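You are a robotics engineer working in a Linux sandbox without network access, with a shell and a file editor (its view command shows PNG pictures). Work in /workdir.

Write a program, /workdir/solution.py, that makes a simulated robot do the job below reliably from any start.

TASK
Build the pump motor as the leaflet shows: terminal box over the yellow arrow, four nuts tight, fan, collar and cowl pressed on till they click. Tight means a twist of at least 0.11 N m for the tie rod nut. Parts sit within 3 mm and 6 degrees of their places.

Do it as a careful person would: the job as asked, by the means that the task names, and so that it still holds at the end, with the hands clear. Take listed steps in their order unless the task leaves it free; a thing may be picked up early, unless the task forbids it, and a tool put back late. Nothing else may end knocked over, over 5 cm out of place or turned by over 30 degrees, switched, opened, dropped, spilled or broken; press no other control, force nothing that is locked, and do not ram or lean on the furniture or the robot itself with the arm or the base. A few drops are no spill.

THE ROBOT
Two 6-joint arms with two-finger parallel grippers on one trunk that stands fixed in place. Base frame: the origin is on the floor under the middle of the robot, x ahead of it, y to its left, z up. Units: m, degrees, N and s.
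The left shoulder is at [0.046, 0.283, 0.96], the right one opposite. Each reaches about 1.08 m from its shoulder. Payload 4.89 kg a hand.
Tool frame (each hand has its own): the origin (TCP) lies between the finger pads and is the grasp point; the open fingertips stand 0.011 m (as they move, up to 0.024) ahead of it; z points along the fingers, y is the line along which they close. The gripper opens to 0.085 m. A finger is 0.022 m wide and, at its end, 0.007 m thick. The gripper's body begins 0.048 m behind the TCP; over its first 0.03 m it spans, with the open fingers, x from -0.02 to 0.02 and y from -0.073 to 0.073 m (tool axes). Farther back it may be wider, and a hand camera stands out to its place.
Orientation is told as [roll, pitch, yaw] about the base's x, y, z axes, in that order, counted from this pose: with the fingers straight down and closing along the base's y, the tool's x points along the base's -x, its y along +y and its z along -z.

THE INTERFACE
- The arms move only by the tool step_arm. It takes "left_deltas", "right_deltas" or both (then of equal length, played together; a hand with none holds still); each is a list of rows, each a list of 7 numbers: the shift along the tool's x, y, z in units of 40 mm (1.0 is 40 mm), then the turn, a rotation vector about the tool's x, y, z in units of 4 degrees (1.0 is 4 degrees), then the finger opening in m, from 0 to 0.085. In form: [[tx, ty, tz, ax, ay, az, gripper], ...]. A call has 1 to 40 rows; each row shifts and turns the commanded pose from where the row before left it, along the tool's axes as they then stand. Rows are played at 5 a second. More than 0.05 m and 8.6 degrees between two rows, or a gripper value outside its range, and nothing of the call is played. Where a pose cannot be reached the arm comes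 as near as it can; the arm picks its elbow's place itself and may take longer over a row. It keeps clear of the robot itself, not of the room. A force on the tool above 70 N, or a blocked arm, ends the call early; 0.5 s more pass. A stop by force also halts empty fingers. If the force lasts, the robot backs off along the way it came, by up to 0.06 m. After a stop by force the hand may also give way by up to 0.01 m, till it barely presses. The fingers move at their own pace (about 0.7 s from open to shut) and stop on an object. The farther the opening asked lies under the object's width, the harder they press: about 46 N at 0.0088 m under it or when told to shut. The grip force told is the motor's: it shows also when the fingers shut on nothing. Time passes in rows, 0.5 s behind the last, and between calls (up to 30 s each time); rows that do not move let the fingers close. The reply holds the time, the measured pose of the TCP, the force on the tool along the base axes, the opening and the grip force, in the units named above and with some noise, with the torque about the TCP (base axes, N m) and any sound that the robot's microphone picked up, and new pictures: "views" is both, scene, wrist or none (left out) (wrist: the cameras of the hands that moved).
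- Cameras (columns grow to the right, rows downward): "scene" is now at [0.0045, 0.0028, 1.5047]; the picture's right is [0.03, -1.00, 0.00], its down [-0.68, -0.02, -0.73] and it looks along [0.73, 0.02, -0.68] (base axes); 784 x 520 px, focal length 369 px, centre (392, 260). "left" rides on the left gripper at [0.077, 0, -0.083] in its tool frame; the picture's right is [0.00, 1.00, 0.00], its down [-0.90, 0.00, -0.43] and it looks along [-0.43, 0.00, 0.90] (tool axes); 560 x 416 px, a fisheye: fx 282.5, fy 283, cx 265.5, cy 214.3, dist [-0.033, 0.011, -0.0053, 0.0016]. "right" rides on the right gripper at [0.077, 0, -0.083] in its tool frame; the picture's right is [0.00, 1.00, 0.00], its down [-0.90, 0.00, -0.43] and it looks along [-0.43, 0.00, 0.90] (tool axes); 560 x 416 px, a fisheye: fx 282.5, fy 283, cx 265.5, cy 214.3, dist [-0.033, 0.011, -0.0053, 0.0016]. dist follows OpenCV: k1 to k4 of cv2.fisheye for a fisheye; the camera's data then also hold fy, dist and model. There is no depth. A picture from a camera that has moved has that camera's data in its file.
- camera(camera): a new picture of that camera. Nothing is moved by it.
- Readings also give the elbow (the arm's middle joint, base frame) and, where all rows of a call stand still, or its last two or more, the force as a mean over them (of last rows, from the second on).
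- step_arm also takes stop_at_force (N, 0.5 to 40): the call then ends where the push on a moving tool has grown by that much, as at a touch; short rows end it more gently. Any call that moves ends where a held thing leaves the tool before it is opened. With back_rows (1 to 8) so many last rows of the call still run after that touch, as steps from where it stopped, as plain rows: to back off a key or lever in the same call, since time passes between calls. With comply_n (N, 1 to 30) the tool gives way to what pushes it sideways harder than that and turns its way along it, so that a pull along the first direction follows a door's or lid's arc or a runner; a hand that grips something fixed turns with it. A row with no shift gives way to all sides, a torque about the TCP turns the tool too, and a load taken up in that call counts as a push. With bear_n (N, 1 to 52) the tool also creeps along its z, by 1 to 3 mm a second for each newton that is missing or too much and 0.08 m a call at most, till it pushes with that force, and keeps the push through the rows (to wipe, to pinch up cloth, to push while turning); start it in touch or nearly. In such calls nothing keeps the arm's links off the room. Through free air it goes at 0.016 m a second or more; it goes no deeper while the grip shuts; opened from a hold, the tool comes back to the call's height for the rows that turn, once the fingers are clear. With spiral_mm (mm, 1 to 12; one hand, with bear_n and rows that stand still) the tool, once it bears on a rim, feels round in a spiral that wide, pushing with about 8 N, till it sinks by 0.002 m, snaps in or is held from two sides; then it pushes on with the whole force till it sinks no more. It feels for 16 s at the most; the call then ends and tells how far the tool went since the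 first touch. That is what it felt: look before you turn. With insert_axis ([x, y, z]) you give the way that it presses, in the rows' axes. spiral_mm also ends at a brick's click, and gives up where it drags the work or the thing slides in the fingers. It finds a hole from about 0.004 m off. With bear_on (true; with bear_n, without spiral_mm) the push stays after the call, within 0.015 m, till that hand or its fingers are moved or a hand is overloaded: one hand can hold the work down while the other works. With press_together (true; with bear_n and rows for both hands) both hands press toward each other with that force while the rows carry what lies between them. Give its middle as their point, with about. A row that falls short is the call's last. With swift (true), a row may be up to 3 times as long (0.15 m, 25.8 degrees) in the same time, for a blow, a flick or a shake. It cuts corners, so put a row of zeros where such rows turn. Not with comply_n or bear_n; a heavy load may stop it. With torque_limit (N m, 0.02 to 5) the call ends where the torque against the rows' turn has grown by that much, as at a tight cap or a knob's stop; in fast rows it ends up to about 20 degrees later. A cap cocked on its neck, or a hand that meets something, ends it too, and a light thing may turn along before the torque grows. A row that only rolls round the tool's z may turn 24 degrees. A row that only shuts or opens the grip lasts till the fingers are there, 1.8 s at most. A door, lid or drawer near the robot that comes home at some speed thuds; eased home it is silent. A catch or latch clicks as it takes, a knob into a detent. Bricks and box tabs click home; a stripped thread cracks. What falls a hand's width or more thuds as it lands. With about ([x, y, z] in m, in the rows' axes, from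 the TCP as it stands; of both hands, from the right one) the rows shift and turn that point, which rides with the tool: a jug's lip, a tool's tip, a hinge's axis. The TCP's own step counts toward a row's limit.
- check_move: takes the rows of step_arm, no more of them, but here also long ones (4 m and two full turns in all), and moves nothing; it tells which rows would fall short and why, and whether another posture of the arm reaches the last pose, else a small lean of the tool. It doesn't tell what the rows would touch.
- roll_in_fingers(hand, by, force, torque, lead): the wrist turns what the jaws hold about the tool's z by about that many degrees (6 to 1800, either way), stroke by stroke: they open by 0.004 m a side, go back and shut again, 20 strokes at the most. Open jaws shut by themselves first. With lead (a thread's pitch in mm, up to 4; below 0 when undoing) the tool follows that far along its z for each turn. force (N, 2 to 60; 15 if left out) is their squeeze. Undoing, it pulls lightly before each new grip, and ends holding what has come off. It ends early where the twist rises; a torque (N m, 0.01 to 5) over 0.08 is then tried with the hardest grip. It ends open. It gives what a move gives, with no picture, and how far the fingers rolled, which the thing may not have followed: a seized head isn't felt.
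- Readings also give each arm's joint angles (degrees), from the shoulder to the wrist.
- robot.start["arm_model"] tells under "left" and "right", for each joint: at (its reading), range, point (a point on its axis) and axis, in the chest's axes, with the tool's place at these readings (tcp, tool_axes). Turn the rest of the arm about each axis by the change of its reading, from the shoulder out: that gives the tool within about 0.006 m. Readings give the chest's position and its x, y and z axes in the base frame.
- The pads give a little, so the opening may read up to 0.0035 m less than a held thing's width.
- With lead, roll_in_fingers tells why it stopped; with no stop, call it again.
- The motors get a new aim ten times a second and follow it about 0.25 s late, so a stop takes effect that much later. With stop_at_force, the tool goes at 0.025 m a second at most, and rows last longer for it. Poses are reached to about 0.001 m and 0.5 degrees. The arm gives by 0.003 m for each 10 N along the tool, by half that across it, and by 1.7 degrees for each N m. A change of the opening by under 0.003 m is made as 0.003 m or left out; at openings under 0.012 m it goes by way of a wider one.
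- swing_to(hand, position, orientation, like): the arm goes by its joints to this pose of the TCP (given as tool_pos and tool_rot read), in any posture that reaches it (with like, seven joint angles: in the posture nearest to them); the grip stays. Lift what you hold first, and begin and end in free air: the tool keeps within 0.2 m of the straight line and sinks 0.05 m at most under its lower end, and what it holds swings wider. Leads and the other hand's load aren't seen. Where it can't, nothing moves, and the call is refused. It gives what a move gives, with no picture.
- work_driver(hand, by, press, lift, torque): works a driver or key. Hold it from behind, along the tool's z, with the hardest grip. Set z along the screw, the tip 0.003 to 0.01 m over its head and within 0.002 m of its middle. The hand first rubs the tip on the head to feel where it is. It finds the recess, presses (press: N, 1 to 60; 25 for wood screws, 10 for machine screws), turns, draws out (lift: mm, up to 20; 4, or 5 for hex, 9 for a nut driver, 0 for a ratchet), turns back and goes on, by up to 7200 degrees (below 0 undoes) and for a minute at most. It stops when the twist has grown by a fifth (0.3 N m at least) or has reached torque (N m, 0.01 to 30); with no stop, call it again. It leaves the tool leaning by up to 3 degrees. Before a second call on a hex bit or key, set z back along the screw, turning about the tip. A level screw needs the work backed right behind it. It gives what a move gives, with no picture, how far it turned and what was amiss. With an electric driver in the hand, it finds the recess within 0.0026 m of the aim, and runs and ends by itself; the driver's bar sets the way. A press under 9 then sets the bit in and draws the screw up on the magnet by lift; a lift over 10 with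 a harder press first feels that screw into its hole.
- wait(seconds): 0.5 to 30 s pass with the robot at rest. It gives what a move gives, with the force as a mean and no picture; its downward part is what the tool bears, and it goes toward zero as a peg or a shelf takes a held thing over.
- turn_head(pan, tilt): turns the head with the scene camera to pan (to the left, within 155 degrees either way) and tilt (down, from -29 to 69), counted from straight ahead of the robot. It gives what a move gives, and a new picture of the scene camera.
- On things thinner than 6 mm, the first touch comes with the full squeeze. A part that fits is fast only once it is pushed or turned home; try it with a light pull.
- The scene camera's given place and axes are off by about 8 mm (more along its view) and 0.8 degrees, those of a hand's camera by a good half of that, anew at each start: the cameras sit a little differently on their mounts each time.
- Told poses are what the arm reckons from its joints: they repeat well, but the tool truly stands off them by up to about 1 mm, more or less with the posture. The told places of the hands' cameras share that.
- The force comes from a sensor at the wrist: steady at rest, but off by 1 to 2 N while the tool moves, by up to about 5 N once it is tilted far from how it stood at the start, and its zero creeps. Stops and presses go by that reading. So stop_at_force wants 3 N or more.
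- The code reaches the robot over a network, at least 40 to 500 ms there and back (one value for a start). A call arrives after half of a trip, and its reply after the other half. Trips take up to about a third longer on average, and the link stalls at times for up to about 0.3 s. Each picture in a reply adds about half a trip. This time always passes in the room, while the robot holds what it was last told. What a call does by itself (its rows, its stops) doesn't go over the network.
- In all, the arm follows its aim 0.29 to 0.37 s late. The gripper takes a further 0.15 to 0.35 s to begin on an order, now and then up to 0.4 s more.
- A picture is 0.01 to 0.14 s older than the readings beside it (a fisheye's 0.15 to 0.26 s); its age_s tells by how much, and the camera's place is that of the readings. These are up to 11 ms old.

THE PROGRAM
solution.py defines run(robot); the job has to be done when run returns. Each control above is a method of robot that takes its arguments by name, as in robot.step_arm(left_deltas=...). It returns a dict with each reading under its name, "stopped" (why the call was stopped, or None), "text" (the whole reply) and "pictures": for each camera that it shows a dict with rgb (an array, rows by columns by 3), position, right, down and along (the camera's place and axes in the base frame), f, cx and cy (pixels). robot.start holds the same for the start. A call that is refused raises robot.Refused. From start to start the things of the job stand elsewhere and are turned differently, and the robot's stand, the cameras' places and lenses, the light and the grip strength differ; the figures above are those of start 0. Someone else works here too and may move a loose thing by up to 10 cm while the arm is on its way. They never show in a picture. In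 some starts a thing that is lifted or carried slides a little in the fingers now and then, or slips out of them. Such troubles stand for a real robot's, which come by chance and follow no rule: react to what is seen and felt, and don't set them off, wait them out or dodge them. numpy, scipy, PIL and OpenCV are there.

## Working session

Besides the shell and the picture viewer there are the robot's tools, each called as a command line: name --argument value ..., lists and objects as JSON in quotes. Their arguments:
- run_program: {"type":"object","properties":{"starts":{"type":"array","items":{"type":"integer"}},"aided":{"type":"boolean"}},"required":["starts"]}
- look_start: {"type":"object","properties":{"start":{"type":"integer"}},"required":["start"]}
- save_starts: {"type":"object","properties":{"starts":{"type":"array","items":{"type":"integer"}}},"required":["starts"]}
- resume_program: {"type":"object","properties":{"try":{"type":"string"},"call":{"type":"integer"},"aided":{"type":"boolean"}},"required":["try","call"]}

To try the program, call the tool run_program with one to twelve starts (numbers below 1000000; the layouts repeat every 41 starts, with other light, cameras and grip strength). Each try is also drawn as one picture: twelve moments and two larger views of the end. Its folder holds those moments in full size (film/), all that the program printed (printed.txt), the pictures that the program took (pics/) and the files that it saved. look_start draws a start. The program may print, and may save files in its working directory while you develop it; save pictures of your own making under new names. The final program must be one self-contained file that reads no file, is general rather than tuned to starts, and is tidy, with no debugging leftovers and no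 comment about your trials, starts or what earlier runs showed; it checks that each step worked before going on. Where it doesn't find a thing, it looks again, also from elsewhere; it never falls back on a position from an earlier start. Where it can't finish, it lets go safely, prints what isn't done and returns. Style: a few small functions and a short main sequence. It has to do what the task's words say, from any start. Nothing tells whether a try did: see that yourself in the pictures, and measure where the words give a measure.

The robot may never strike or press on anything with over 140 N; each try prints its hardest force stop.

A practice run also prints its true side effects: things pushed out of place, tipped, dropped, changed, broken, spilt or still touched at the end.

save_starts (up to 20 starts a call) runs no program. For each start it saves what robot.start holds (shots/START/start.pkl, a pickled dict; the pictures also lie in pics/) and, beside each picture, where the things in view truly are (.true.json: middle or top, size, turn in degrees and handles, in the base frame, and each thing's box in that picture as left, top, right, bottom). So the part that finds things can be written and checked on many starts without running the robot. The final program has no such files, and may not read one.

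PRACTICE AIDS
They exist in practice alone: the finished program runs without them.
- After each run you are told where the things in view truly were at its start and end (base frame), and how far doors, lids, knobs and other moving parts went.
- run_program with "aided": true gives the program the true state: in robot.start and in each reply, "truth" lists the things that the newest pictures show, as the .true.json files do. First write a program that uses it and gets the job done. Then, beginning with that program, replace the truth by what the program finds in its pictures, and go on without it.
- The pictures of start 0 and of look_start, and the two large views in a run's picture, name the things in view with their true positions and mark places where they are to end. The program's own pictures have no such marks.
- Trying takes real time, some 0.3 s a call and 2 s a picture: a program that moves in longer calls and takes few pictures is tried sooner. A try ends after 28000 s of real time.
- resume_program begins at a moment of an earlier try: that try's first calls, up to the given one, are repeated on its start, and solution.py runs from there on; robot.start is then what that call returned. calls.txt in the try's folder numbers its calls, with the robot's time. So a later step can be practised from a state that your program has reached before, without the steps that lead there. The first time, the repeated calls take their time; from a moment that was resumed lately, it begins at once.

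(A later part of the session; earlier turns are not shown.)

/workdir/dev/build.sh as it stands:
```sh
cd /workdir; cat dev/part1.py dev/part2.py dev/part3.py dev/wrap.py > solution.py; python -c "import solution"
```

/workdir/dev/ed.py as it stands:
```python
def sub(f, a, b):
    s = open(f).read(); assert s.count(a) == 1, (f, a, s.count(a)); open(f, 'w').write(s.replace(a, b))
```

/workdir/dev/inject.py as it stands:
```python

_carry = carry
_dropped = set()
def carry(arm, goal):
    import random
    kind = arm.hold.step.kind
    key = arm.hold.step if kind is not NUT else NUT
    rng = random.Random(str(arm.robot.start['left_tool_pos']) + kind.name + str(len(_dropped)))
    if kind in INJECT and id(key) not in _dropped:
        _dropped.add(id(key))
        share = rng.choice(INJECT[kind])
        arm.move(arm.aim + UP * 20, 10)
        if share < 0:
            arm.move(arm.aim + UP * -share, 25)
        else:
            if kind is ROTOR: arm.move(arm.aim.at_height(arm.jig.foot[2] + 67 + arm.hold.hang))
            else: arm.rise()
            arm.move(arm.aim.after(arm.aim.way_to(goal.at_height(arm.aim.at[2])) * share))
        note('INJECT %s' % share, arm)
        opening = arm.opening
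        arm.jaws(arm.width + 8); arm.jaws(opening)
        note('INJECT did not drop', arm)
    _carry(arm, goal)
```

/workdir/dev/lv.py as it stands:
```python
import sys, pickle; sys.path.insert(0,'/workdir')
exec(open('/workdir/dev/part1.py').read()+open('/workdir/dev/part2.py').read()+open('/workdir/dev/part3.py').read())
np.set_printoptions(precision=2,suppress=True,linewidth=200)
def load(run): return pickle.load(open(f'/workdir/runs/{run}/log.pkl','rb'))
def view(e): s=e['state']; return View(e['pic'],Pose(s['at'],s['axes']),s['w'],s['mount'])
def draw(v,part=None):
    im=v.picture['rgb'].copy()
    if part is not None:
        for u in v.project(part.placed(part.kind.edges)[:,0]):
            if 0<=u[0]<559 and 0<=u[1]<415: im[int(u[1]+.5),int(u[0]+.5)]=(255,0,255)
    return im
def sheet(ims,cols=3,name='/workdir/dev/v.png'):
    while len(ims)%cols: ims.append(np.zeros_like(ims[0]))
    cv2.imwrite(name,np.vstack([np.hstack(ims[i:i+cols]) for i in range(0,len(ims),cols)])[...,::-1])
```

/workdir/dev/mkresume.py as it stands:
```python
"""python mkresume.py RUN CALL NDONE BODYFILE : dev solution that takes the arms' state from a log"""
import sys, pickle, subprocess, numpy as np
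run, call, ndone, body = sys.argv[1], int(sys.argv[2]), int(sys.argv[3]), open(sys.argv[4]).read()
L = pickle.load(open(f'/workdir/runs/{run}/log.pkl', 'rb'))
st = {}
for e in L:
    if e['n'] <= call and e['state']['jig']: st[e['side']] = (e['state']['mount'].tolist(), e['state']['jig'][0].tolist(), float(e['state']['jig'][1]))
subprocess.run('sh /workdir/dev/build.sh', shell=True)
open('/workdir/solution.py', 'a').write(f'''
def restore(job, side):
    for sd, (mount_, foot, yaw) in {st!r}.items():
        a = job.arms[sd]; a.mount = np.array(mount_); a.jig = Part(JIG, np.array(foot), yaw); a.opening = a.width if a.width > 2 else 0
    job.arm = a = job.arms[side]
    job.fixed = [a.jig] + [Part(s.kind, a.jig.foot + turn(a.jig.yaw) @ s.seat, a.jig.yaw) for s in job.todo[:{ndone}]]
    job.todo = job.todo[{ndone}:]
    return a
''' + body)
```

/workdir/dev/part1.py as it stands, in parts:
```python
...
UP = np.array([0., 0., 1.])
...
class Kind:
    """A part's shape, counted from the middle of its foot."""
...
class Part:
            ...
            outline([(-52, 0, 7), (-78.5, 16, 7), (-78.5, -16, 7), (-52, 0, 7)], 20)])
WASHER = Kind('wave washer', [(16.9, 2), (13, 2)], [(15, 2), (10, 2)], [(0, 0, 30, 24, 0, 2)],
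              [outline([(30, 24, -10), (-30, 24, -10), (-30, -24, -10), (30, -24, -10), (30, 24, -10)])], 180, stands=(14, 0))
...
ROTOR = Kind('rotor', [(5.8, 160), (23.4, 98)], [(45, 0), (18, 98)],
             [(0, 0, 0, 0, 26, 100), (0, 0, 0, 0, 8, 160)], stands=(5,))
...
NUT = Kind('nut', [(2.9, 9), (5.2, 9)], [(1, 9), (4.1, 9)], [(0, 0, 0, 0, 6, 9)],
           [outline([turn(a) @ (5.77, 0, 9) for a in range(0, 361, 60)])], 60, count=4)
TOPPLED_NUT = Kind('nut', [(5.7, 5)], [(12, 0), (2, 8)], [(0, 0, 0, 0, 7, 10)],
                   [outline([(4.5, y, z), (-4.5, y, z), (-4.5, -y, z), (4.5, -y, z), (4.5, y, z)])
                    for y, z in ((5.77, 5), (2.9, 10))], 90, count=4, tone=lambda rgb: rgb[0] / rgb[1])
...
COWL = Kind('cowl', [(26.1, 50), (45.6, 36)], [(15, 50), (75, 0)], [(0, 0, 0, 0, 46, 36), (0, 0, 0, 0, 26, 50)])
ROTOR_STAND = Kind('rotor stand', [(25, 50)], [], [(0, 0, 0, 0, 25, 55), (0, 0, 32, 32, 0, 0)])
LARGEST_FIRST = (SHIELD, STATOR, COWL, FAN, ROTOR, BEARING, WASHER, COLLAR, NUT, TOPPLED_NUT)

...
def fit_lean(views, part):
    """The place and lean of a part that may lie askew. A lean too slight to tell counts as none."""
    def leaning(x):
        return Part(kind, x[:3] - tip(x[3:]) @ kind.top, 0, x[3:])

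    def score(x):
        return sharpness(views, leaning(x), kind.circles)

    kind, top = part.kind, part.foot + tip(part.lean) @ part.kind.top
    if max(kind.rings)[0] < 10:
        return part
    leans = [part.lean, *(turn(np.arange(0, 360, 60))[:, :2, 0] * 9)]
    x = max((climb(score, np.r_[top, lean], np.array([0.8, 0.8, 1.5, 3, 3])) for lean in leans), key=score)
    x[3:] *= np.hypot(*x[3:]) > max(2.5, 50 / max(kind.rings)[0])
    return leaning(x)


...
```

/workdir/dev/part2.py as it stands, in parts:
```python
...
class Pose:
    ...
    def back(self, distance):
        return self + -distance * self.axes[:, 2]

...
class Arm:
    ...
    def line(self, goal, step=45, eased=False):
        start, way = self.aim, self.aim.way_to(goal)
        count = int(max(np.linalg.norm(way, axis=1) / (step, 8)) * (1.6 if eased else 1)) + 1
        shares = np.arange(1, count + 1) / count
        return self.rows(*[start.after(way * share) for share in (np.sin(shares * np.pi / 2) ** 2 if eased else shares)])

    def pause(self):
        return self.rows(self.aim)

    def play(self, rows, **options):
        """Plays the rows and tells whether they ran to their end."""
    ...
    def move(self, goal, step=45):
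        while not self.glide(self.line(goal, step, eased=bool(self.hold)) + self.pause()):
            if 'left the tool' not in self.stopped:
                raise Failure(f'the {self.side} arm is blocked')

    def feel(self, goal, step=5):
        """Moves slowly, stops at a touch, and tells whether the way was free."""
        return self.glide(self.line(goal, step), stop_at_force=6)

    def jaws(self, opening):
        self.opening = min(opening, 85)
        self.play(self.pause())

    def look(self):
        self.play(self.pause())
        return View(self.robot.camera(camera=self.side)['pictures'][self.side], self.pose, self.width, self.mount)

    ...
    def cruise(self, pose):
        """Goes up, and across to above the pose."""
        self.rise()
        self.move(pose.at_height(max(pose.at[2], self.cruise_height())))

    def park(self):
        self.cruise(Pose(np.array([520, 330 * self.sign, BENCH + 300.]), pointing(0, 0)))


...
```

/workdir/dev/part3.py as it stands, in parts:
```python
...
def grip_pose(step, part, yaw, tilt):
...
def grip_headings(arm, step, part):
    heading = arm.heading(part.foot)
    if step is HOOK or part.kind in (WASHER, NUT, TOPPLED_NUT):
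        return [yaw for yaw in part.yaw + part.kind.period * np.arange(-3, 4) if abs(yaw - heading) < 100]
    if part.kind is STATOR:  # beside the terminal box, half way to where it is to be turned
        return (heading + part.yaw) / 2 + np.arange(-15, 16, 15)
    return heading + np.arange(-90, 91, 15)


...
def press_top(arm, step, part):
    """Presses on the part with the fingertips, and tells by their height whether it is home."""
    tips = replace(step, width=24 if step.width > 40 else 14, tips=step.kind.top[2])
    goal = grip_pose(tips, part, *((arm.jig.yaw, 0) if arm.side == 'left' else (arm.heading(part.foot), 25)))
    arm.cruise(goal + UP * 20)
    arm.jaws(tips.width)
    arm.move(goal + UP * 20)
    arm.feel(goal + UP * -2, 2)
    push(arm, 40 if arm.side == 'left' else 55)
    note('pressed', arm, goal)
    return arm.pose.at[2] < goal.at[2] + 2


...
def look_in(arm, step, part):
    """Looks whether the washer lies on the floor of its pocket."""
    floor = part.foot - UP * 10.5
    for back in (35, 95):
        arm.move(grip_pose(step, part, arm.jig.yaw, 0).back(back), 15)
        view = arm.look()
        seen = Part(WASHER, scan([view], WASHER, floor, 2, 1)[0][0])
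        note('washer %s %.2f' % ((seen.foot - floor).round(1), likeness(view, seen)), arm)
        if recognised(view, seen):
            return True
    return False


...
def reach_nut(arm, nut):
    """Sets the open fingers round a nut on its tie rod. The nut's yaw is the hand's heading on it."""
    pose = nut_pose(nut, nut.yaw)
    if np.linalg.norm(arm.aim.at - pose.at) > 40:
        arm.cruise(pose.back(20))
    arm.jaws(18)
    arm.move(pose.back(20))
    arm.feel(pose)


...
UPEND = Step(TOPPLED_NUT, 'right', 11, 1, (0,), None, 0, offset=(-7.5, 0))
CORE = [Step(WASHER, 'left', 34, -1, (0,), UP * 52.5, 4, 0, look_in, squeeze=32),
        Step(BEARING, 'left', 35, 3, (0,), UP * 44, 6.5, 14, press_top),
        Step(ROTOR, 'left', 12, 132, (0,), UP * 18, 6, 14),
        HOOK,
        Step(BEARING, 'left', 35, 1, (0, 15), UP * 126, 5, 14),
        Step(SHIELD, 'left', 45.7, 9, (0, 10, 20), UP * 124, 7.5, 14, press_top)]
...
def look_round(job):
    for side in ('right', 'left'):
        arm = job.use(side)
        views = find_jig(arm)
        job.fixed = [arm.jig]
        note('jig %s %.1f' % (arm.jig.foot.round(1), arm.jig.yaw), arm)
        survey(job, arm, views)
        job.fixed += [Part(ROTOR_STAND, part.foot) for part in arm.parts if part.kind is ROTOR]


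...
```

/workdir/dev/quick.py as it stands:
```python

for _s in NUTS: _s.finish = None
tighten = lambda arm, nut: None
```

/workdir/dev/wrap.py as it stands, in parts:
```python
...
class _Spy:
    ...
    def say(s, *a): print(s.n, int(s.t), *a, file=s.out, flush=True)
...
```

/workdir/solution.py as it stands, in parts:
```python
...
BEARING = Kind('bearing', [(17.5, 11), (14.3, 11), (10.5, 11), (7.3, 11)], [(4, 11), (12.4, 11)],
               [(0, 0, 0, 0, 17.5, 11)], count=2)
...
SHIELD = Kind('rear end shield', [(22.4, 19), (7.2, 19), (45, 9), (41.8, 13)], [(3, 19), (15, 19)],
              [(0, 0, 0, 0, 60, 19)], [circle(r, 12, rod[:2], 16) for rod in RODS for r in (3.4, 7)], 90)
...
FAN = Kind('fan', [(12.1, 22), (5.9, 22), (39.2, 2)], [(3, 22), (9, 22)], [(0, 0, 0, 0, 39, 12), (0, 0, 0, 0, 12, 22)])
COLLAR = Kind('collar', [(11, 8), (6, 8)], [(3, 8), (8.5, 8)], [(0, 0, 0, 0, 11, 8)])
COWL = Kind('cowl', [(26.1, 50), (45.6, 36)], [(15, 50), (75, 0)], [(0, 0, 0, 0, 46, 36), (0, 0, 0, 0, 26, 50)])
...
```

run_program --starts '[13,14,17,18]' --aided true

```text
start 13: the program ran to its end; ended at 450 s after 234 calls; force stops 1, the hardest at 84 N; side effects: none; picture: runs/042_start13/film.png
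truly, at the start (base frame, m): wave washer middle [0.73, 0.37, 0.755], turned -90.0 degrees; orange-sealed bearing middle [0.798, 0.176, 0.745], turned -62.0 degrees; orange-sealed bearing middle [0.629, 0.184, 0.745], turned -112.0 degrees; motor rotor middle [0.87, 0.24, 0.825], turned -90.0 degrees; upright stator housing middle [0.913, -0.144, 0.778], turned -134.0 degrees; rear end shield middle [0.939, 0.386, 0.749], turned -76.0 degrees; cooling fan middle [0.828, -0.345, 0.751], turned -110.0 degrees; fan collar middle [0.636, -0.25, 0.744], turned -98.0 degrees; fan cowl middle [1.007, -0.299, 0.765], turned -97.0 degrees; nut driver middle [0.67, 0.024, 0.755], turned -65.0 degrees
truly, at the end (base frame, m): wave washer middle [0.858, 0.04, 0.795], turned 117.0 degrees; orange-sealed bearing middle [0.85, 0.04, 0.789], turned -75.0 degrees; orange-sealed bearing middle [0.629, 0.184, 0.745], turned -112.0 degrees; motor rotor middle [0.87, 0.24, 0.825], turned -90.0 degrees; upright stator housing middle [0.913, -0.144, 0.778], turned -134.0 degrees; rear end shield middle [0.939, 0.386, 0.749], turned -76.0 degrees; tie rod nut middle [0.771, -0.087, 0.745], turned -91.0 degrees; tie rod nut middle [0.763, -0.149, 0.745], turned -46.0 degrees; tie rod nut middle [0.858, -0.268, 0.745], turned -66.0 degrees; tie rod nut middle [0.726, -0.258, 0.745], turned -46.0 degrees; cooling fan middle [0.828, -0.345, 0.751], turned -110.0 degrees; fan collar middle [0.636, -0.25, 0.744], turned -98.0 degrees; fan cowl middle [1.007, -0.299, 0.765], turned -97.0 degrees
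Looking again: the wave washer slipped out.
Not done: the left arm is blocked. Still to fit: wave washer, bearing, rotor, stator housing, bearing, rear end shield, nut, nut, nut, nut, fan, collar, cowl

start 14: the program ran to its end; ended at 550 s after 253 calls; force stops 0; side effects: none; picture: runs/042_start14/film.png
truly, at the start (base frame, m): wave washer middle [0.73, 0.37, 0.755], turned -90.0 degrees; orange-sealed bearing middle [0.743, 0.09, 0.745], turned -101.0 degrees; orange-sealed bearing middle [0.842, 0.351, 0.745], turned -114.0 degrees; motor rotor middle [0.87, 0.24, 0.825], turned -90.0 degrees; upright stator housing middle [0.872, -0.127, 0.778], turned -117.0 degrees; rear end shield middle [1.007, 0.321, 0.749], turned -56.0 degrees; tie rod nut middle [0.689, -0.053, 0.745], turned -117.0 degrees; tie rod nut middle [0.63, -0.154, 0.745], turned -34.0 degrees; cooling fan middle [0.888, -0.339, 0.751], turned -93.0 degrees; fan collar middle [0.702, -0.363, 0.744], turned -123.0 degrees; fan cowl middle [1.011, -0.333, 0.765], turned -78.0 degrees; nut driver middle [0.65, 0.122, 0.755], turned -79.0 degrees
truly, at the end (base frame, m): wave washer middle [0.733, 0.321, 0.741], turned -64.0 degrees; orange-sealed bearing middle [0.743, 0.09, 0.745], turned -101.0 degrees; orange-sealed bearing middle [0.842, 0.351, 0.745], turned -114.0 degrees; motor rotor middle [0.87, 0.24, 0.825], turned -90.0 degrees; upright stator housing middle [0.872, -0.127, 0.778], turned -117.0 degrees; rear end shield middle [1.007, 0.321, 0.749], turned -56.0 degrees; tie rod nut middle [0.689, -0.053, 0.745], turned -117.0 degrees; tie rod nut middle [0.731, -0.044, 0.745], turned -88.0 degrees; tie rod nut middle [0.63, -0.154,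 0.745], turned -34.0 degrees; cooling fan middle [0.888, -0.339, 0.751], turned -93.0 degrees; fan collar middle [0.702, -0.363, 0.744], turned -123.0 degrees; fan cowl middle [1.011, -0.333, 0.765], turned -78.0 degrees; nut driver middle [0.65, 0.122, 0.755], turned -79.0 degrees
Looking again: the wave washer slipped out.
Looking again: the wave washer slipped out.
Not done: the wave washer could not be fitted. Still to fit: wave washer, bearing, rotor, stator housing, bearing, rear end shield, nut, nut, nut, nut, fan, collar, cowl

start 17: the program ran to its end; ended at 537 s after 287 calls; force stops 0; side effects: none; picture: runs/042_start17/film.png
truly, at the start (base frame, m): wave washer middle [0.73, 0.37, 0.755], turned -90.0 degrees; orange-sealed bearing middle [0.729, 0.171, 0.745], turned -105.0 degrees; orange-sealed bearing middle [0.798, 0.18, 0.745], turned -91.0 degrees; motor rotor middle [0.87, 0.24, 0.825], turned -90.0 degrees; upright stator housing middle [0.936, -0.112, 0.778], turned -131.0 degrees; rear end shield middle [0.823, 0.418, 0.749], turned -80.0 degrees; tie rod nut middle [0.727, -0.067, 0.745], turned -96.0 degrees; tie rod nut middle [0.696, -0.118, 0.745], turned -84.0 degrees; tie rod nut middle [0.768, -0.097, 0.745], turned -64.0 degrees; tie rod nut middle [0.754, -0.143, 0.745], turned -61.0 degrees; cooling fan middle [0.866, -0.274, 0.751], turned -121.0 degrees; fan collar middle [0.664, -0.271, 0.744], turned -59.0 degrees; fan cowl middle [0.993, -0.34, 0.765], turned -87.0 degrees; nut driver middle [0.646, 0.128, 0.755], turned -93.0 degrees
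truly, at the end (base frame, m): wave washer middle [0.759, 0.28, 0.741], turned -91.0 degrees; orange-sealed bearing middle [0.729, 0.171, 0.745], turned -105.0 degrees; orange-sealed bearing middle [0.798, 0.18, 0.745], turned -91.0 degrees; motor rotor middle [0.87, 0.24, 0.825], turned -90.0 degrees; upright stator housing middle [0.936, -0.112, 0.778], turned -131.0 degrees; rear end shield middle [0.823, 0.418, 0.749], turned -80.0 degrees; tie rod nut middle [0.727, -0.067, 0.745], turned -96.0 degrees; tie rod nut middle [0.696, -0.118, 0.745], turned -84.0 degrees; tie rod nut middle [0.768, -0.097, 0.745], turned -64.0 degrees; tie rod nut middle [0.754, -0.143, 0.745], turned -61.0 degrees; cooling fan middle [0.866, -0.274, 0.751], turned -121.0 degrees; fan collar middle [0.664, -0.271, 0.744], turned -59.0 degrees; fan cowl middle [0.993, -0.34, 0.765], turned -87.0 degrees; nut driver middle [0.646, 0.128, 0.755], turned -93.0 degrees
Looking again: the wave washer slipped out.
Not done: the wave washer could not be fitted. Still to fit: wave washer, bearing, rotor, stator housing, bearing, rear end shield, nut, nut, nut, nut, fan, collar, cowl

start 18: the program ran to its end; ended at 367 s after 205 calls; force stops 0; side effects: none; picture: runs/042_start18/film.png
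truly, at the start (base frame, m): wave washer middle [0.73, 0.37, 0.755], turned -90.0 degrees; orange-sealed bearing middle [0.686, 0.21, 0.745], turned -63.0 degrees; orange-sealed bearing middle [0.707, 0.299, 0.745], turned -62.0 degrees; motor rotor middle [0.87, 0.24, 0.825], turned -90.0 degrees; upright stator housing middle [0.951, -0.101, 0.778], turned -130.0 degrees; rear end shield middle [0.965, 0.336, 0.749], turned -90.0 degrees; tie rod nut middle [0.669, -0.102, 0.745], turned -102.0 degrees; cooling fan middle [0.906, -0.339, 0.751], turned -78.0 degrees; fan collar middle [0.715, -0.345, 0.744], turned -108.0 degrees; fan cowl middle [1.036, -0.294, 0.765], turned -103.0 degrees; nut driver middle [0.727, 0.036, 0.755], turned -95.0 degrees
truly, at the end (base frame, m): wave washer middle [0.73, 0.339, 0.744], turned -92.0 degrees; orange-sealed bearing middle [0.686, 0.21, 0.745], turned -63.0 degrees; orange-sealed bearing middle [0.707, 0.299, 0.745], turned -62.0 degrees; motor rotor middle [0.87, 0.24, 0.825], turned -90.0 degrees; upright stator housing middle [0.951, -0.101, 0.778], turned -130.0 degrees; rear end shield middle [0.965, 0.336, 0.749], turned -90.0 degrees; tie rod nut middle [0.669, -0.102, 0.745], turned -102.0 degrees; tie rod nut middle [0.844, -0.057, 0.745], turned -69.0 degrees; tie rod nut middle [0.814, -0.202, 0.745], turned -75.0 degrees; tie rod nut middle [0.874, -0.242, 0.745], turned -27.0 degrees; cooling fan middle [0.906, -0.339, 0.751], turned -78.0 degrees; fan collar middle [0.715, -0.345, 0.744], turned -108.0 degrees; fan cowl middle [1.036, -0.294, 0.765], turned -103.0 degrees
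Looking again: the wave washer slipped out.
Not done: the wave washer could not be fitted. Still to fit: wave washer, bearing, rotor, stator housing, bearing, rear end shield, nut, nut, nut, nut, fan, collar, cowl
```

```bash
cd /workdir; for s in 13 14 17 18; do echo == $s; cut -c1-200 runs/042_start$s/notes.txt | sed -n '4,40p'; done
```

```text
== 13
63 96 survey rea(939 385 741 13) rot(869 239 743 0) bea(630 184 739 0) bea(798 176 739 0) wav(730 369 753 0)   w85.1 F(0 1 1)
74 130 gripped tilt 0 wave w true (730 369 754) d (0.0 -0.5 0.5) y-90 t0  w34.0 F(0 -1 0)
77 138 INJECT 0.5 wave w true (790 205 939) d (-0.2 0.4 0.6) y-90 t0  w34.0 F(0 -0 -0)
78 139   HEARD thud
78 139   MOVED wave w (-11.2 -30.0 187.9) t180 at (790 204 960) ['mount', 'bring', 'insert', 'carry', 'jaws']
79 141 SLIP wave w true (801 174 751) d (10.9 -30.6 -187.3) y130 t180  w32.4 F(0 -1 -0)
92 156 survey rea(939 385 741 13) rot(870 239 743 0) bea(629 184 738 0) bea(798 176 738 0)   w85.1 F(1 -0 -0)
95 174 washer [-2.  1.  0.] 0.43   w85.1 F(1 -1 -0)
98 177 washer [2. 0. 0.] 0.52   w85.1 F(1 -1 -0)
112 195 survey rea(939 385 740 13) rot(870 239 744 0) bea(629 184 740 0) bea(798 176 737 0)   w85.1 F(1 -0 -0)
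115 211 washer [-2.  2.  0.] 0.45   w85.1 F(0 -1 0)
118 214 washer [2. 0. 0.] 0.53   w85.1 F(0 -1 -0)
132 232 survey rea(939 385 741 13) rot(870 239 743 0) bea(630 184 738 0) bea(798 176 738 0) wav(797 176 752 -74)   w85.1 F(1 -0 -0)
140 258 seen [799.4 177.1 748.1] lean [ 1. -8.] [0.81, 0.7]   w46.0 F(1 -1 0)
143 267 gripped tilt 0 wave w true (800 178 751) d (0.6 0.7 2.9) y131 t179  w34.7 F(1 -1 1)
146 275   MOVED wave w (-1.1 -0.2 0.3) t172 at (850 39 960) ['carry', 'carry', 'cruise', 'move', 'glide']
149 287   MOVED wave w (-0.1 0.1 -0.2) t164 at (852 40 817) ['mount', 'bring', 'insert', 'feel', 'glide']
149 287 lowered wave w true (855 40 791) d (2.9 0.2 -4.2) y116 t164 togo (2.0 0.5 2.8) w34.7 F(1 -1 1)
154 292 washer [2. 1. 0.] 0.59   w42.1 F(0 -1 -0)
157 296 washer [2. 0. 0.] 0.66   w42.1 F(1 -1 -0)
171 314 survey rea(939 385 740 13) rot(869 239 744 0) bea(630 184 738 0)   w85.1 F(1 -1 -0)
174 331 washer [2. 1. 0.] 0.58   w85.1 F(1 -1 0)
177 334 washer [2. 2. 0.] 0.64   w85.1 F(1 -1 0)
191 352 survey rea(939 385 740 13) rot(870 239 744 0) bea(629 184 738 0)   w85.1 F(1 -1 0)
194 368 washer [2. 1. 0.] 0.59   w85.1 F(0 -1 0)
197 372 washer [2. 1. 0.] 0.65   w85.1 F(1 -1 -0)
211 390 survey rea(939 385 740 13) rot(869 239 744 0) bea(630 184 739 0)   w85.1 F(1 -1 0)
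214 407 washer [2. 1. 0.] 0.58   w85.1 F(1 -1 0)
217 411 washer [2. 2. 0.] 0.61   w85.1 F(1 -1 0)
231 429 survey rea(939 385 740 13) rot(869 239 744 0) bea(629 184 739 0)   w85.1 F(1 -0 0)
232 444   STOP stopped in row 15 (left hand): the force on the tool passed its limit at 84 N (the readings are from after the stop); the commanded pose is now the me
== 14
63 107 survey rea(1006 320 741 33) rot(870 239 744 0) bea(842 350 740 0) bea(743 90 739 0) wav(730 370 753 0)   w85.1 F(2 -1 0)
74 143 gripped tilt 0 wave w true (730 370 754) d (0.2 0.1 0.2) y-90 t0  w33.9 F(0 -0 1)
76 148 INJECT -100 wave w true (730 370 874) d (0.2 0.3 -0.3) y-90 t1  w33.9 F(0 0 -0)
77 149   MOVED wave w (-2.0 -49.0 134.2) t0 at (730 370 896) ['mount', 'bring', 'insert', 'carry', 'jaws']
78 151 SLIP wave w true (732 321 740) d (2.3 -48.7 -134.3) y-64 t0  w31.9 F(0 1 -0)
92 171 survey rea(1006 321 740 33) rot(870 239 743 0) bea(842 350 740 0) bea(743 89 738 0) wav(732 321 739 0)   w85.1 F(2 -1 1)
102 203 touch 4.9   w46.5 F(1 -1 2)
102 203 miss (array([732., 321., 739.]), 0)   w46.5 F(1 -1 2)
116 223 survey rea(1006 321 740 33) rot(870 239 744 0) bea(842 351 740 0) bea(743 90 739 0) wav(733 321 739 -89)   w85.1 F(1 -1 -1)
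126 258 touch 4.3   w46.5 F(0 -1 2)
126 258 miss (array([733., 321., 739.]), -89)   w46.5 F(0 -1 2)
140 278 survey rea(1006 320 741 33) rot(870 239 744 0) bea(743 90 739 0) bea(842 351 740 0) wav(732 321 739 75)   w85.1 F(1 -2 1)
153 321 miss (array([732., 321., 739.]), 76)   w42.3 F(-0 -0 0)
167 342 survey rea(1005 321 741 33) rot(870 239 743 0) bea(842 350 740 0) bea(743 90 739 0) wav(733 321 739 0)   w85.1 F(2 -1 0)
177 374 touch 5.0   w46.5 F(0 -1 2)
177 374 miss (array([733., 321., 739.]), 0)   w46.5 F(0 -1 2)
191 394 survey rea(1006 321 741 33) rot(870 239 744 0) bea(842 351 740 0) bea(744 89 738 0) wav(733 321 739 0)   w85.1 F(1 -2 -0)
201 425 touch 4.8   w46.5 F(0 -1 2)
201 425 miss (array([733., 321., 739.]), 0)   w46.5 F(0 -1 2)
215 446 survey rea(1006 321 740 33) rot(870 240 744 0) bea(842 351 740 0) bea(743 90 739 0) wav(733 321 739 87)   w85.1 F(1 -2 1)
225 482 touch 3.8   w46.5 F(2 -0 1)
225 482 miss (array([733., 321., 739.]), -93)   w46.5 F(2 -0 1)
239 502 survey rea(1006 321 741 33) rot(869 239 744 0) bea(842 350 740 0) bea(743 90 739 0) wav(732 321 739 79)   w85.1 F(1 -1 -0)
250 541 gripped tilt 0 wave w true (733 321 740) d (0.1 0.5 0.3) y-64 t0  w33.6 F(-0 -1 4)
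251 543   STOP stopped in row 5 (left hand): the held thing left the tool; the commanded pose is now the measured one
251 543 SLIP wave w true (733 321 740) d (0.5 0.6 -17.6) y-64 t0  w31.6 F(0 -1 0)
== 17
63 86 survey rea(822 417 739 9) rot(869 239 743 0) bea(798 180 738 0) bea(729 170 738 0) wav(729 369 753 0)   w85.1 F(-0 0 -1)
74 118 gripped tilt 0 wave w true (730 370 754) d (0.8 0.4 0.6) y-90 t0  w34.0 F(-0 0 1)
77 125 INJECT 0.3 wave w true (767 270 939) d (1.1 -0.0 0.7) y-90 t0  w34.0 F(-0 0 -0)
78 127   HEARD thud
78 127   MOVED wave w (3.9 9.1 199.1) t0 at (766 270 960) ['mount', 'bring', 'insert', 'carry', 'jaws']
79 128 SLIP wave w true (762 280 740) d (-3.9 9.8 -198.4) y-90 t0  w31.9 F(-0 0 0)
92 141 survey rea(822 418 739 9) rot(869 239 743 0) bea(798 180 738 0) bea(729 170 738 0) wav(762 279 738 15)   w85.1 F(-1 1 -0)
103 174   STOP stopped in row 1 (left hand): the held thing left the tool; the commanded pose is now the measured one
105 177 miss (array([762., 279., 738.]), 15)   w41.6 F(-0 -0 -0)
119 194 survey rea(822 417 739 9) rot(869 239 743 0) bea(798 180 739 0) bea(729 170 737 0) wav(758 278 738 -74)   w85.1 F(-0 1 0)
127 218 seen [758.1 277.5 736.3] lean [-3. -3.] [0.97, 0.82]   w46.4 F(-0 -0 1)
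129 225 touch 4.5   w46.4 F(-0 1 1)
129 225 miss (array([758., 278., 738.]), -75)   w46.4 F(-0 1 1)
143 241 survey rea(822 418 740 9) rot(869 239 743 0) bea(798 180 738 0) bea(729 170 738 0) wav(758 278 738 34)   w85.1 F(-0 0 0)
154 274   STOP stopped in row 1 (left hand): the held thing left the tool; the commanded pose is now the measured one
156 277 miss (array([758., 278., 738.]), 34)   w42.0 F(-0 0 -0)
170 295 survey rea(822 417 740 9) rot(869 239 743 0) bea(798 180 739 0) bea(729 170 739 0) wav(755 277 739 -63)   w85.1 F(-0 1 0)
181 326 gripped tilt 0 wave w true (756 278 740) d (1.1 0.1 0.9) y-90 t0  w32.9 F(-0 -1 3)
183 331   MOVED wave w (1.3 0.3 180.0) t0 at (755 278 960) ['carry', 'cruise', 'rise', 'move', 'glide']
186 343   MOVED wave w (94.9 238.3 -134.7) t0 at (850 39 827) ['mount', 'bring', 'insert', 'feel', 'glide']
187 345   MOVED wave w (-0.3 -0.1 -10.1) t0 at (850 40 817) ['mount', 'bring', 'insert', 'feel', 'glide']
187 345 lowered wave w true (755 278 740) d (-94.9 238.5 -52.3) y-90 t0 togo (0.4 0.3 -0.1) w32.5 F(-0 -0 0)
192 350 washer [-2. -2.  0.] 0.39   w42.4 F(0 -0 -0)
195 353 washer [2. 1. 0.] 0.29   w42.4 F(-0 -0 -0)
209 370 survey rea(822 417 740 9) rot(869 239 743 0) bea(798 180 738 0) bea(729 170 739 0) wav(755 278 738 -74)   w85.1 F(-1 0 -0)
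222 409 miss (array([755., 278., 738.]), -75)   w42.0 F(-0 0 -0)
236 426 survey rea(822 417 740 9) rot(870 239 743 0) bea(798 180 739 0) bea(729 170 739 0) wav(755 277 738 -69)   w85.1 F(-1 0 0)
244 450 seen [755.5 276.7 737. ] lean [-3. -2.] [0.97, 0.85]   w46.4 F(-0 -0 0)
246 455 touch 2.7   w46.4 F(-0 0 1)
246 455 miss (array([755., 277., 738.]), -70)   w46.4 F(-0 0 1)
260 472 survey rea(822 418 739 9) rot(869 239 743 0) bea(798 180 739 0) bea(729 170 738 0) wav(755 277 738 26)   w85.1 F(-0 1 -0)
270 502 touch 0.1   w46.4 F(1 -0 1)
271 504   STOP stopped in row 1 (left hand): the held thing left the tool; the commanded pose is now the measured one
271 504 gripped tilt 0 wave w true (759 280 740) d (3.8 2.6 1.1) y-91 t1  w32.5 F(-1 -1 5)
273 509   MOVED wave w (0.5 -0.8 175.4) t0 at (756 277 960) ['carry', 'cruise', 'rise', 'move', 'glide']
276 521   MOVED wave w (89.8 237.3 -130.4) t0 at (850 40 828) ['mount', 'bring', 'insert', 'feel', 'glide']
277 523   MOVED wave w (-0.3 -0.8 -8.0) t0 at (850 40 818) ['mount', 'bring', 'insert', 'feel', 'glide']
== 18
63 88 survey rea(964 337 740 0) rot(870 240 743 0) bea(686 210 740 0) bea(707 299 740 0) wav(729 370 754 0)   w85.1 F(-1 0 -0)
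74 121 gripped tilt 0 wave w true (730 370 754) d (0.5 -0.7 0.2) y-90 t0  w33.9 F(-0 0 0)
76 126 INJECT -100 wave w true (730 370 874) d (0.4 -0.6 0.0) y-90 t0  w33.9 F(-1 0 -1)
77 127   HEARD thud
77 127   MOVED wave w (-0.1 -8.8 121.5) t16 at (730 371 896) ['mount', 'bring', 'insert', 'carry', 'jaws']
78 128   MOVED wave w (-0.1 -22.0 10.0) t12 at (730 371 896) ['mount', 'bring', 'insert', 'carry', 'jaws']
78 128 SLIP wave w true (730 339 740) d (0.4 -31.6 -134.0) y-92 t12  w32.0 F(-1 0 -1)
92 144 survey rea(964 336 740 0) rot(870 240 743 0) bea(686 210 739 0) bea(707 299 740 0) wav(729 340 745 -4)   w85.1 F(-0 0 -0)
92 144 miss None   w85.1 F(-0 0 -0)
105 169 survey rea(964 337 740 0) rot(869 240 744 0) bea(707 299 739 0) bea(686 210 739 0) wav(993 -119 757 -24)   w85.1 F(-1 1 -0)
106 169 miss None   w85.1 F(-1 1 -0)
119 194 survey rea(964 336 740 0) rot(870 240 744 0) bea(686 211 740 0) bea(707 299 740 0) wav(730 339 745 -18)   w85.1 F(-1 1 -1)
119 194 miss None   w85.1 F(-1 1 -1)
132 219 survey rea(964 337 741 0) rot(870 240 743 0) bea(686 210 740 0) bea(707 299 741 0) wav(728 338 751 -8)   w85.1 F(-1 1 -0)
140 243 seen [729.6 339.5 743.2] lean [8. 2.] [0.67, 0.85]   w46.1 F(-1 -0 1)
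142 248 touch 11.4   w46.1 F(-0 -1 0)
142 248 miss (array([728., 338., 751.]), -9)   w46.1 F(-0 -1 0)
156 264 survey rea(964 337 740 0) rot(870 240 743 0) bea(707 299 740 0) bea(686 210 739 0) wav(727 335 750 -11)   w85.1 F(-1 0 0)
164 288 seen [729.7 339.6 742.5] lean [9. 1.] [0.69, 0.85]   w46.1 F(-0 0 0)
166 292 touch 12.2   w46.1 F(-0 1 2)
166 292 miss (array([727., 335., 750.]), -12)   w46.1 F(-0 1 2)
180 309 survey rea(963 337 741 0) rot(870 240 743 0) bea(707 299 740 0) bea(686 210 739 0) wav(730 339 745 -2)   w85.1 F(-1 1 -0)
180 309 miss None   w85.1 F(-1 1 -0)
193 333 survey rea(963 336 741 0) rot(869 240 744 0) bea(686 211 740 0) bea(706 299 741 0) wav(728 339 750 -15)   w85.1 F(-1 0 -0)
201 357 seen [729.6 339.7 743.1] lean [8. 2.] [0.65, 0.85]   w46.1 F(-0 -0 0)
203 362 touch 11.0   w46.1 F(-0 -0 1)
203 362 miss (array([728., 339., 750.]), -16)   w46.1 F(-0 -0 1)
```

```bash
cd /workdir/dev; cat > t7.py <<'EOF'
from lv import *
ims=[]
for r in ('042_start14','042_start17','042_start18'):
    L=[e for e in load(r) if e['where'][-2]=='inspect']
    for e in (L[1],L[3],L[-1]):
        ims.append(cv2.resize(e['pic']['rgb'][60:330,90:450],None,fx=1.25,fy=1.25))
sheet(ims,3)
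EOF
python t7.py
```

```text
(no output)
```

View /workdir/dev/v.png

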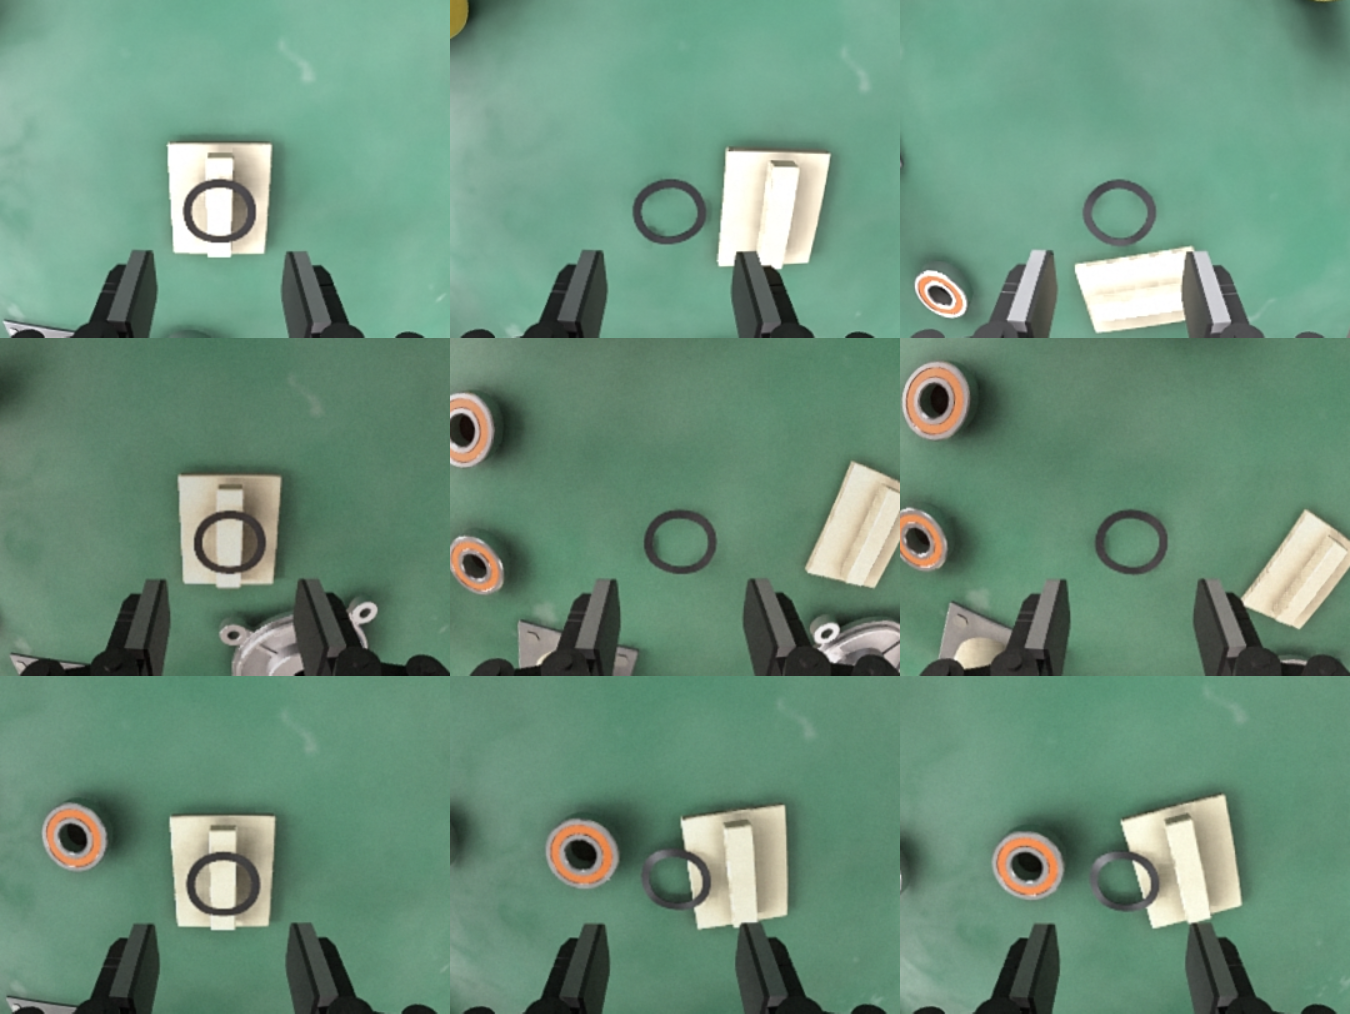

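```bash
cd /workdir/dev; cat > b1.py <<'EOF'
def build(job):
    arm = restore(job, 'left')
    step = CORE[0]
    def true():
        arm.look()
        o = [o for o in arm.robot.truth if o['name'] == 'wave washer'][0]
        return np.r_[o['centre'][:2], o['foot_top_z'][0]] * 1000, o['tilt']
    arm.jaws(46)
    for press, squeeze, tilt in ((0, 28, 0), (3, 32, 0), (3, 28, 0), (3, 0, 0), (6, 28, 0), (2, 28, 25), (2, 32, 25), (1, 32.8, 0)):
        foot, _ = true()
        pose = grip_pose(replace(step, tips=0), Part(WASHER, foot), 0, tilt)
        arm.cruise(pose + UP * 30) if arm.aim.at[2] > 850 else None
        arm.move(pose + UP * 12); arm.jaws(39)
        arm.feel(pose + UP * -6, 1)
        touch = arm.pose.at[2] - pose.at[2]
        arm.play(arm.line(arm.pose + UP * -press) + arm.pause())
        f = arm.force.copy()
        arm.jaws(squeeze)
        w = arm.width; g = arm.force.copy()
        arm.play(arm.line(arm.pose + UP * 8, 1) + arm.pause())
        arm.play(arm.line(arm.pose + UP * 20, 5) + arm.pause())
        arm.robot.say('VAR', press, squeeze, tilt, 'touch %.1f F %.1f %.1f w %.1f -> %.1f' % (touch, f[2], g[2], w, arm.width), true())
        arm.feel(pose + UP * 2, 3); arm.jaws(46); arm.move(pose + UP * 40)
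EOF
python mkresume.py 042_start17 92 0 b1.py
```

```text
(no output)
```

resume_program --try "042_start17" --call 92 --aided true

```text
start 17: the program ran to its end; ended at 324 s after 116 calls; force stops 0; side effects: none; picture: runs/043_start17/film.png
truly, at the start (base frame, m): wave washer middle [0.73, 0.37, 0.755], turned -90.0 degrees; orange-sealed bearing middle [0.729, 0.171, 0.745], turned -105.0 degrees; orange-sealed bearing middle [0.798, 0.18, 0.745], turned -91.0 degrees; motor rotor middle [0.87, 0.24, 0.825], turned -90.0 degrees; upright stator housing middle [0.936, -0.112, 0.778], turned -131.0 degrees; rear end shield middle [0.823, 0.418, 0.749], turned -80.0 degrees; tie rod nut middle [0.727, -0.067, 0.745], turned -96.0 degrees; tie rod nut middle [0.696, -0.118, 0.745], turned -84.0 degrees; tie rod nut middle [0.768, -0.097, 0.745], turned -64.0 degrees; tie rod nut middle [0.754, -0.143, 0.745], turned -61.0 degrees; cooling fan middle [0.866, -0.274, 0.751], turned -121.0 degrees; fan collar middle [0.664, -0.271, 0.744], turned -59.0 degrees; fan cowl middle [0.993, -0.34, 0.765], turned -87.0 degrees; nut driver middle [0.646, 0.128, 0.755], turned -93.0 degrees
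truly, at the end (base frame, m): wave washer middle [0.766, 0.279, 0.741], turned -89.0 degrees; orange-sealed bearing middle [0.729, 0.171, 0.745], turned -105.0 degrees; orange-sealed bearing middle [0.798, 0.18, 0.745], turned -91.0 degrees; motor rotor middle [0.87, 0.24, 0.825], turned -90.0 degrees; upright stator housing middle [0.936, -0.112, 0.778], turned -131.0 degrees; rear end shield middle [0.823, 0.418, 0.749], turned -80.0 degrees; cooling fan middle [0.866, -0.274, 0.751], turned -121.0 degrees; fan collar middle [0.664, -0.271, 0.744], turned -59.0 degrees; fan cowl middle [0.993, -0.34, 0.765], turned -87.0 degrees; nut driver middle [0.646, 0.128, 0.755], turned -93.0 degrees
Done: the motor is built.
```

```bash
cd /workdir; cut -c1-220 runs/043_start17/notes.txt
```

```text
13 162 VAR 0 28 0 touch -1.1 F 0.6 4.2 w 25.3 -> 27.9 (array([762., 280., 740.]), 0)
24 179   STOP stopped in row 1 (left hand): the held thing left the tool; the commanded pose is now the measured one
27 182 VAR 3 32 0 touch -0.9 F 6.7 8.9 w 30.4 -> 31.5 (array([762., 280., 740.]), 0)
38 200   STOP stopped in row 5 (left hand): the held thing left the tool; the commanded pose is now the measured one
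41 203 VAR 3 28 0 touch -0.9 F 6.6 9.2 w 33.6 -> 27.9 (array([762., 280., 740.]), 0)
51 219   STOP stopped in row 1 (left hand): the held thing left the tool; the commanded pose is now the measured one
55 224 VAR 3 0 0 touch -0.9 F 6.8 8.5 w 0.0 -> 0.0 (array([762., 280., 740.]), 0)
66 243   STOP stopped in row 12 (left hand): the held thing left the tool; the commanded pose is now the measured one
69 246 VAR 6 28 0 touch -0.9 F 12.8 14.4 w 33.6 -> 27.6 (array([763., 279., 740.]), 0)
83 269 VAR 2 28 25 touch -0.8 F 4.1 8.0 w 27.6 -> 27.6 (array([764., 279., 740.]), 0)
97 292 VAR 2 32 25 touch -1.1 F 4.2 6.6 w 31.2 -> 33.3 (array([766., 279., 740.]), 0)
111 314 VAR 1 32.8 0 touch -0.9 F 3.2 3.9 w 33.6 -> 33.6 (array([766., 279., 768.]), 0)
```

```bash
cd /workdir/dev; sed -i 's/for press, squeeze, tilt in .*/for press, squeeze, tilt in ((1, 32.8, 0), (0, 32.8, 0), (2.5, 32.8, 0), (-0.7, 32.8, 0), (1, 33.2, 0), (1, 32.4, 0), (0, 33.2, 0), (2.5, 33.2, 0), (1, 32, 0), (1, 33.5, 0), (4, 33, 0), (1, 33, 0)):/; s/arm.jaws(39)/arm.jaws(46)/' b1.py; python mkresume.py 042_start17 92 0 b1.py
```

```text
(no output)
```

resume_program --try "042_start17" --call 92 --aided true

```text
start 17: the program ran to its end; ended at 414 s after 172 calls; force stops 0; side effects: none; picture: runs/044_start17/film.png
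truly, at the start (base frame, m): wave washer middle [0.73, 0.37, 0.755], turned -90.0 degrees; orange-sealed bearing middle [0.729, 0.171, 0.745], turned -105.0 degrees; orange-sealed bearing middle [0.798, 0.18, 0.745], turned -91.0 degrees; motor rotor middle [0.87, 0.24, 0.825], turned -90.0 degrees; upright stator housing middle [0.936, -0.112, 0.778], turned -131.0 degrees; rear end shield middle [0.823, 0.418, 0.749], turned -80.0 degrees; tie rod nut middle [0.727, -0.067, 0.745], turned -96.0 degrees; tie rod nut middle [0.696, -0.118, 0.745], turned -84.0 degrees; tie rod nut middle [0.768, -0.097, 0.745], turned -64.0 degrees; tie rod nut middle [0.754, -0.143, 0.745], turned -61.0 degrees; cooling fan middle [0.866, -0.274, 0.751], turned -121.0 degrees; fan collar middle [0.664, -0.271, 0.744], turned -59.0 degrees; fan cowl middle [0.993, -0.34, 0.765], turned -87.0 degrees; nut driver middle [0.646, 0.128, 0.755], turned -93.0 degrees
truly, at the end (base frame, m): wave washer middle [0.76, 0.284, 0.741], turned -85.0 degrees; orange-sealed bearing middle [0.729, 0.171, 0.745], turned -105.0 degrees; orange-sealed bearing middle [0.798, 0.18, 0.745], turned -91.0 degrees; motor rotor middle [0.87, 0.24, 0.825], turned -90.0 degrees; upright stator housing middle [0.936, -0.112, 0.778], turned -131.0 degrees; rear end shield middle [0.823, 0.418, 0.749], turned -80.0 degrees; cooling fan middle [0.866, -0.274, 0.751], turned -121.0 degrees; fan collar middle [0.664, -0.271, 0.744], turned -59.0 degrees; fan cowl middle [0.993, -0.34, 0.765], turned -87.0 degrees; nut driver middle [0.646, 0.128, 0.755], turned -93.0 degrees
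Done: the motor is built.
```

```bash
cd /workdir; cut -c1-220 runs/044_start17/notes.txt
```

```text
13 162 VAR 1 32.8 0 touch -1.8 F 2.9 5.9 w 32.9 -> 33.6 (array([762., 280., 740.]), 0)
27 184 VAR 0 32.8 0 touch -1.7 F 0.5 2.9 w 33.6 -> 33.6 (array([762., 281., 767.]), 0)
37 201   STOP stopped in row 1 (left hand): the held thing left the tool; the commanded pose is now the measured one
41 207 VAR 2.5 32.8 0 touch -2.1 F 7.0 8.6 w 33.6 -> 33.6 (array([763., 281., 767.]), 0)
55 228 VAR -0.7 32.8 0 touch -2.0 F 0.6 1.6 w 33.6 -> 33.6 (array([763., 282., 768.]), 0)
69 250 VAR 1 33.2 0 touch -2.1 F 3.1 6.0 w 33.6 -> 34.4 (array([762., 282., 740.]), 0)
83 272 VAR 1 32.4 0 touch -1.9 F 3.1 6.5 w 33.6 -> 33.6 (array([763., 282., 767.]), 0)
97 294 VAR 0 33.2 0 touch -2.0 F 0.7 2.8 w 33.6 -> 33.6 (array([762., 283., 768.]), 0)
111 316 VAR 2.5 33.2 0 touch -2.0 F 7.2 9.3 w 33.6 -> 33.6 (array([761., 283., 768.]), 0)
125 338 VAR 1 32 0 touch -1.9 F 2.9 5.7 w 33.6 -> 33.6 (array([761., 284., 767.]), 0)
139 359 VAR 1 33.5 0 touch -1.9 F 2.9 6.6 w 33.6 -> 33.6 (array([760., 284., 767.]), 0)
153 382 VAR 4 33 0 touch -2.0 F 8.7 10.9 w 33.6 -> 33.6 (array([760., 284., 768.]), 0)
167 404 VAR 1 33 0 touch -1.8 F 3.1 5.6 w 42.4 -> 33.6 (array([761., 284., 767.]), 0)
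```

```bash
cd /workdir/dev; python - <<'EOF'
from ed import sub
sub('part1.py', "[(15, 2), (10, 2)], [(0, 0, 30, 24, 0, 2)],", "[(15, 2), (10, 2)], [(0, 0, 0, 0, 17, 2)],")
sub('part1.py', "ROTOR_STAND = Kind('rotor stand', [(25, 50)], [], [(0, 0, 0, 0, 25, 55), (0, 0, 32, 32, 0, 0)])\n",
"""STANDS = {ROTOR: replace(ROTOR, solids=[(0, 0, 0, 0, 25, 55), (0, 0, 32, 32, 0, 0)]),
          WASHER: replace(WASHER, solids=[(0, 0, 30, 24, 0, -10), (20, 0, 8, 6, 0, 0), (-20, 0, 8, 6, 0, 0)])}
""")
sub('part1.py', "max(2.5, 50 / max(kind.rings)[0])", "max(2.5, 80 / max(kind.rings)[0])")
sub('part3.py', "job.fixed += [Part(ROTOR_STAND, part.foot) for part in arm.parts if part.kind is ROTOR]", "job.fixed += [replace(part, kind=STANDS[part.kind]) for part in arm.parts if part.kind in STANDS]")
sub('part3.py', "part.kind in (WASHER, NUT, TOPPLED_NUT):", "part.kind in (NUT, TOPPLED_NUT):")
sub('part3.py', "look_in, squeeze=32)", "look_in, squeeze=32.4)")
sub('part2.py', '''    def park(self):
''', '''    def approach(self, pose, opening):
        """Brings the open fingers to a pose on the jig, from above where it lies far aside."""
        if np.linalg.norm((self.aim.at - pose.at)[:2]) > 25:
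            self.cruise(pose)
        self.jaws(opening)
        self.feel(pose)

    def park(self):
''')
sub('part3.py', """    arm.cruise(goal + UP * 20)
    arm.jaws(tips.width)
    arm.move(goal + UP * 20)
    arm.feel(goal + UP * -2, 2)
""", """    arm.cruise(goal + UP * 20)
    arm.approach(goal + UP * 10, tips.width)
    arm.feel(goal + UP * -2, 2)
""")
sub('part3.py', "        arm.move(grip_pose(step, part, arm.jig.yaw, 0).back(back), 15)\n", "        arm.approach(grip_pose(step, part, arm.jig.yaw, 0).back(back), step.width + 8)\n")
sub('part3.py', """    if np.linalg.norm(arm.aim.at - pose.at) > 40:
        arm.cruise(pose.back(20))
    arm.jaws(18)
    arm.move(pose.back(20))
    arm.feel(pose)
""", """    arm.approach(pose.back(20), 18)
    arm.feel(pose)
""")
EOF
grep -n "def press_top" -A14 part3.py
```

```text
246:def press_top(arm, step, part):
247-    """Presses on the part with the fingertips, and tells by their height whether it is home."""
248-    tips = replace(step, width=24 if step.width > 40 else 14, tips=step.kind.top[2])
249-    goal = grip_pose(tips, part, *((arm.jig.yaw, 0) if arm.side == 'left' else (arm.heading(part.foot), 25)))
250-    arm.cruise(goal + UP * 20)
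251-    arm.approach(goal + UP * 10, tips.width)
252-    arm.feel(goal + UP * -2, 2)
253-    push(arm, 40 if arm.side == 'left' else 55)
254-    note('pressed', arm, goal)
255-    return arm.pose.at[2] < goal.at[2] + 2
256-
257-
258-def click_on(arm, step, part):
259-    if not arm.clicked:
260-        press_top(arm, step, part)
```

```bash
cd /workdir/dev; sh build.sh; cat quick.py inject.py >> ../solution.py; cat >> ../solution.py <<'EOF'
INJECT = {k: (-100, 0.3, 0.5) for k in (BEARING, SHIELD, NUT, FAN, COLLAR, COWL)}
INJECT[WASHER] = (0.15, 0.3)
EOF
cd ..; python -c "import solution"
```

```text
(no output)
```

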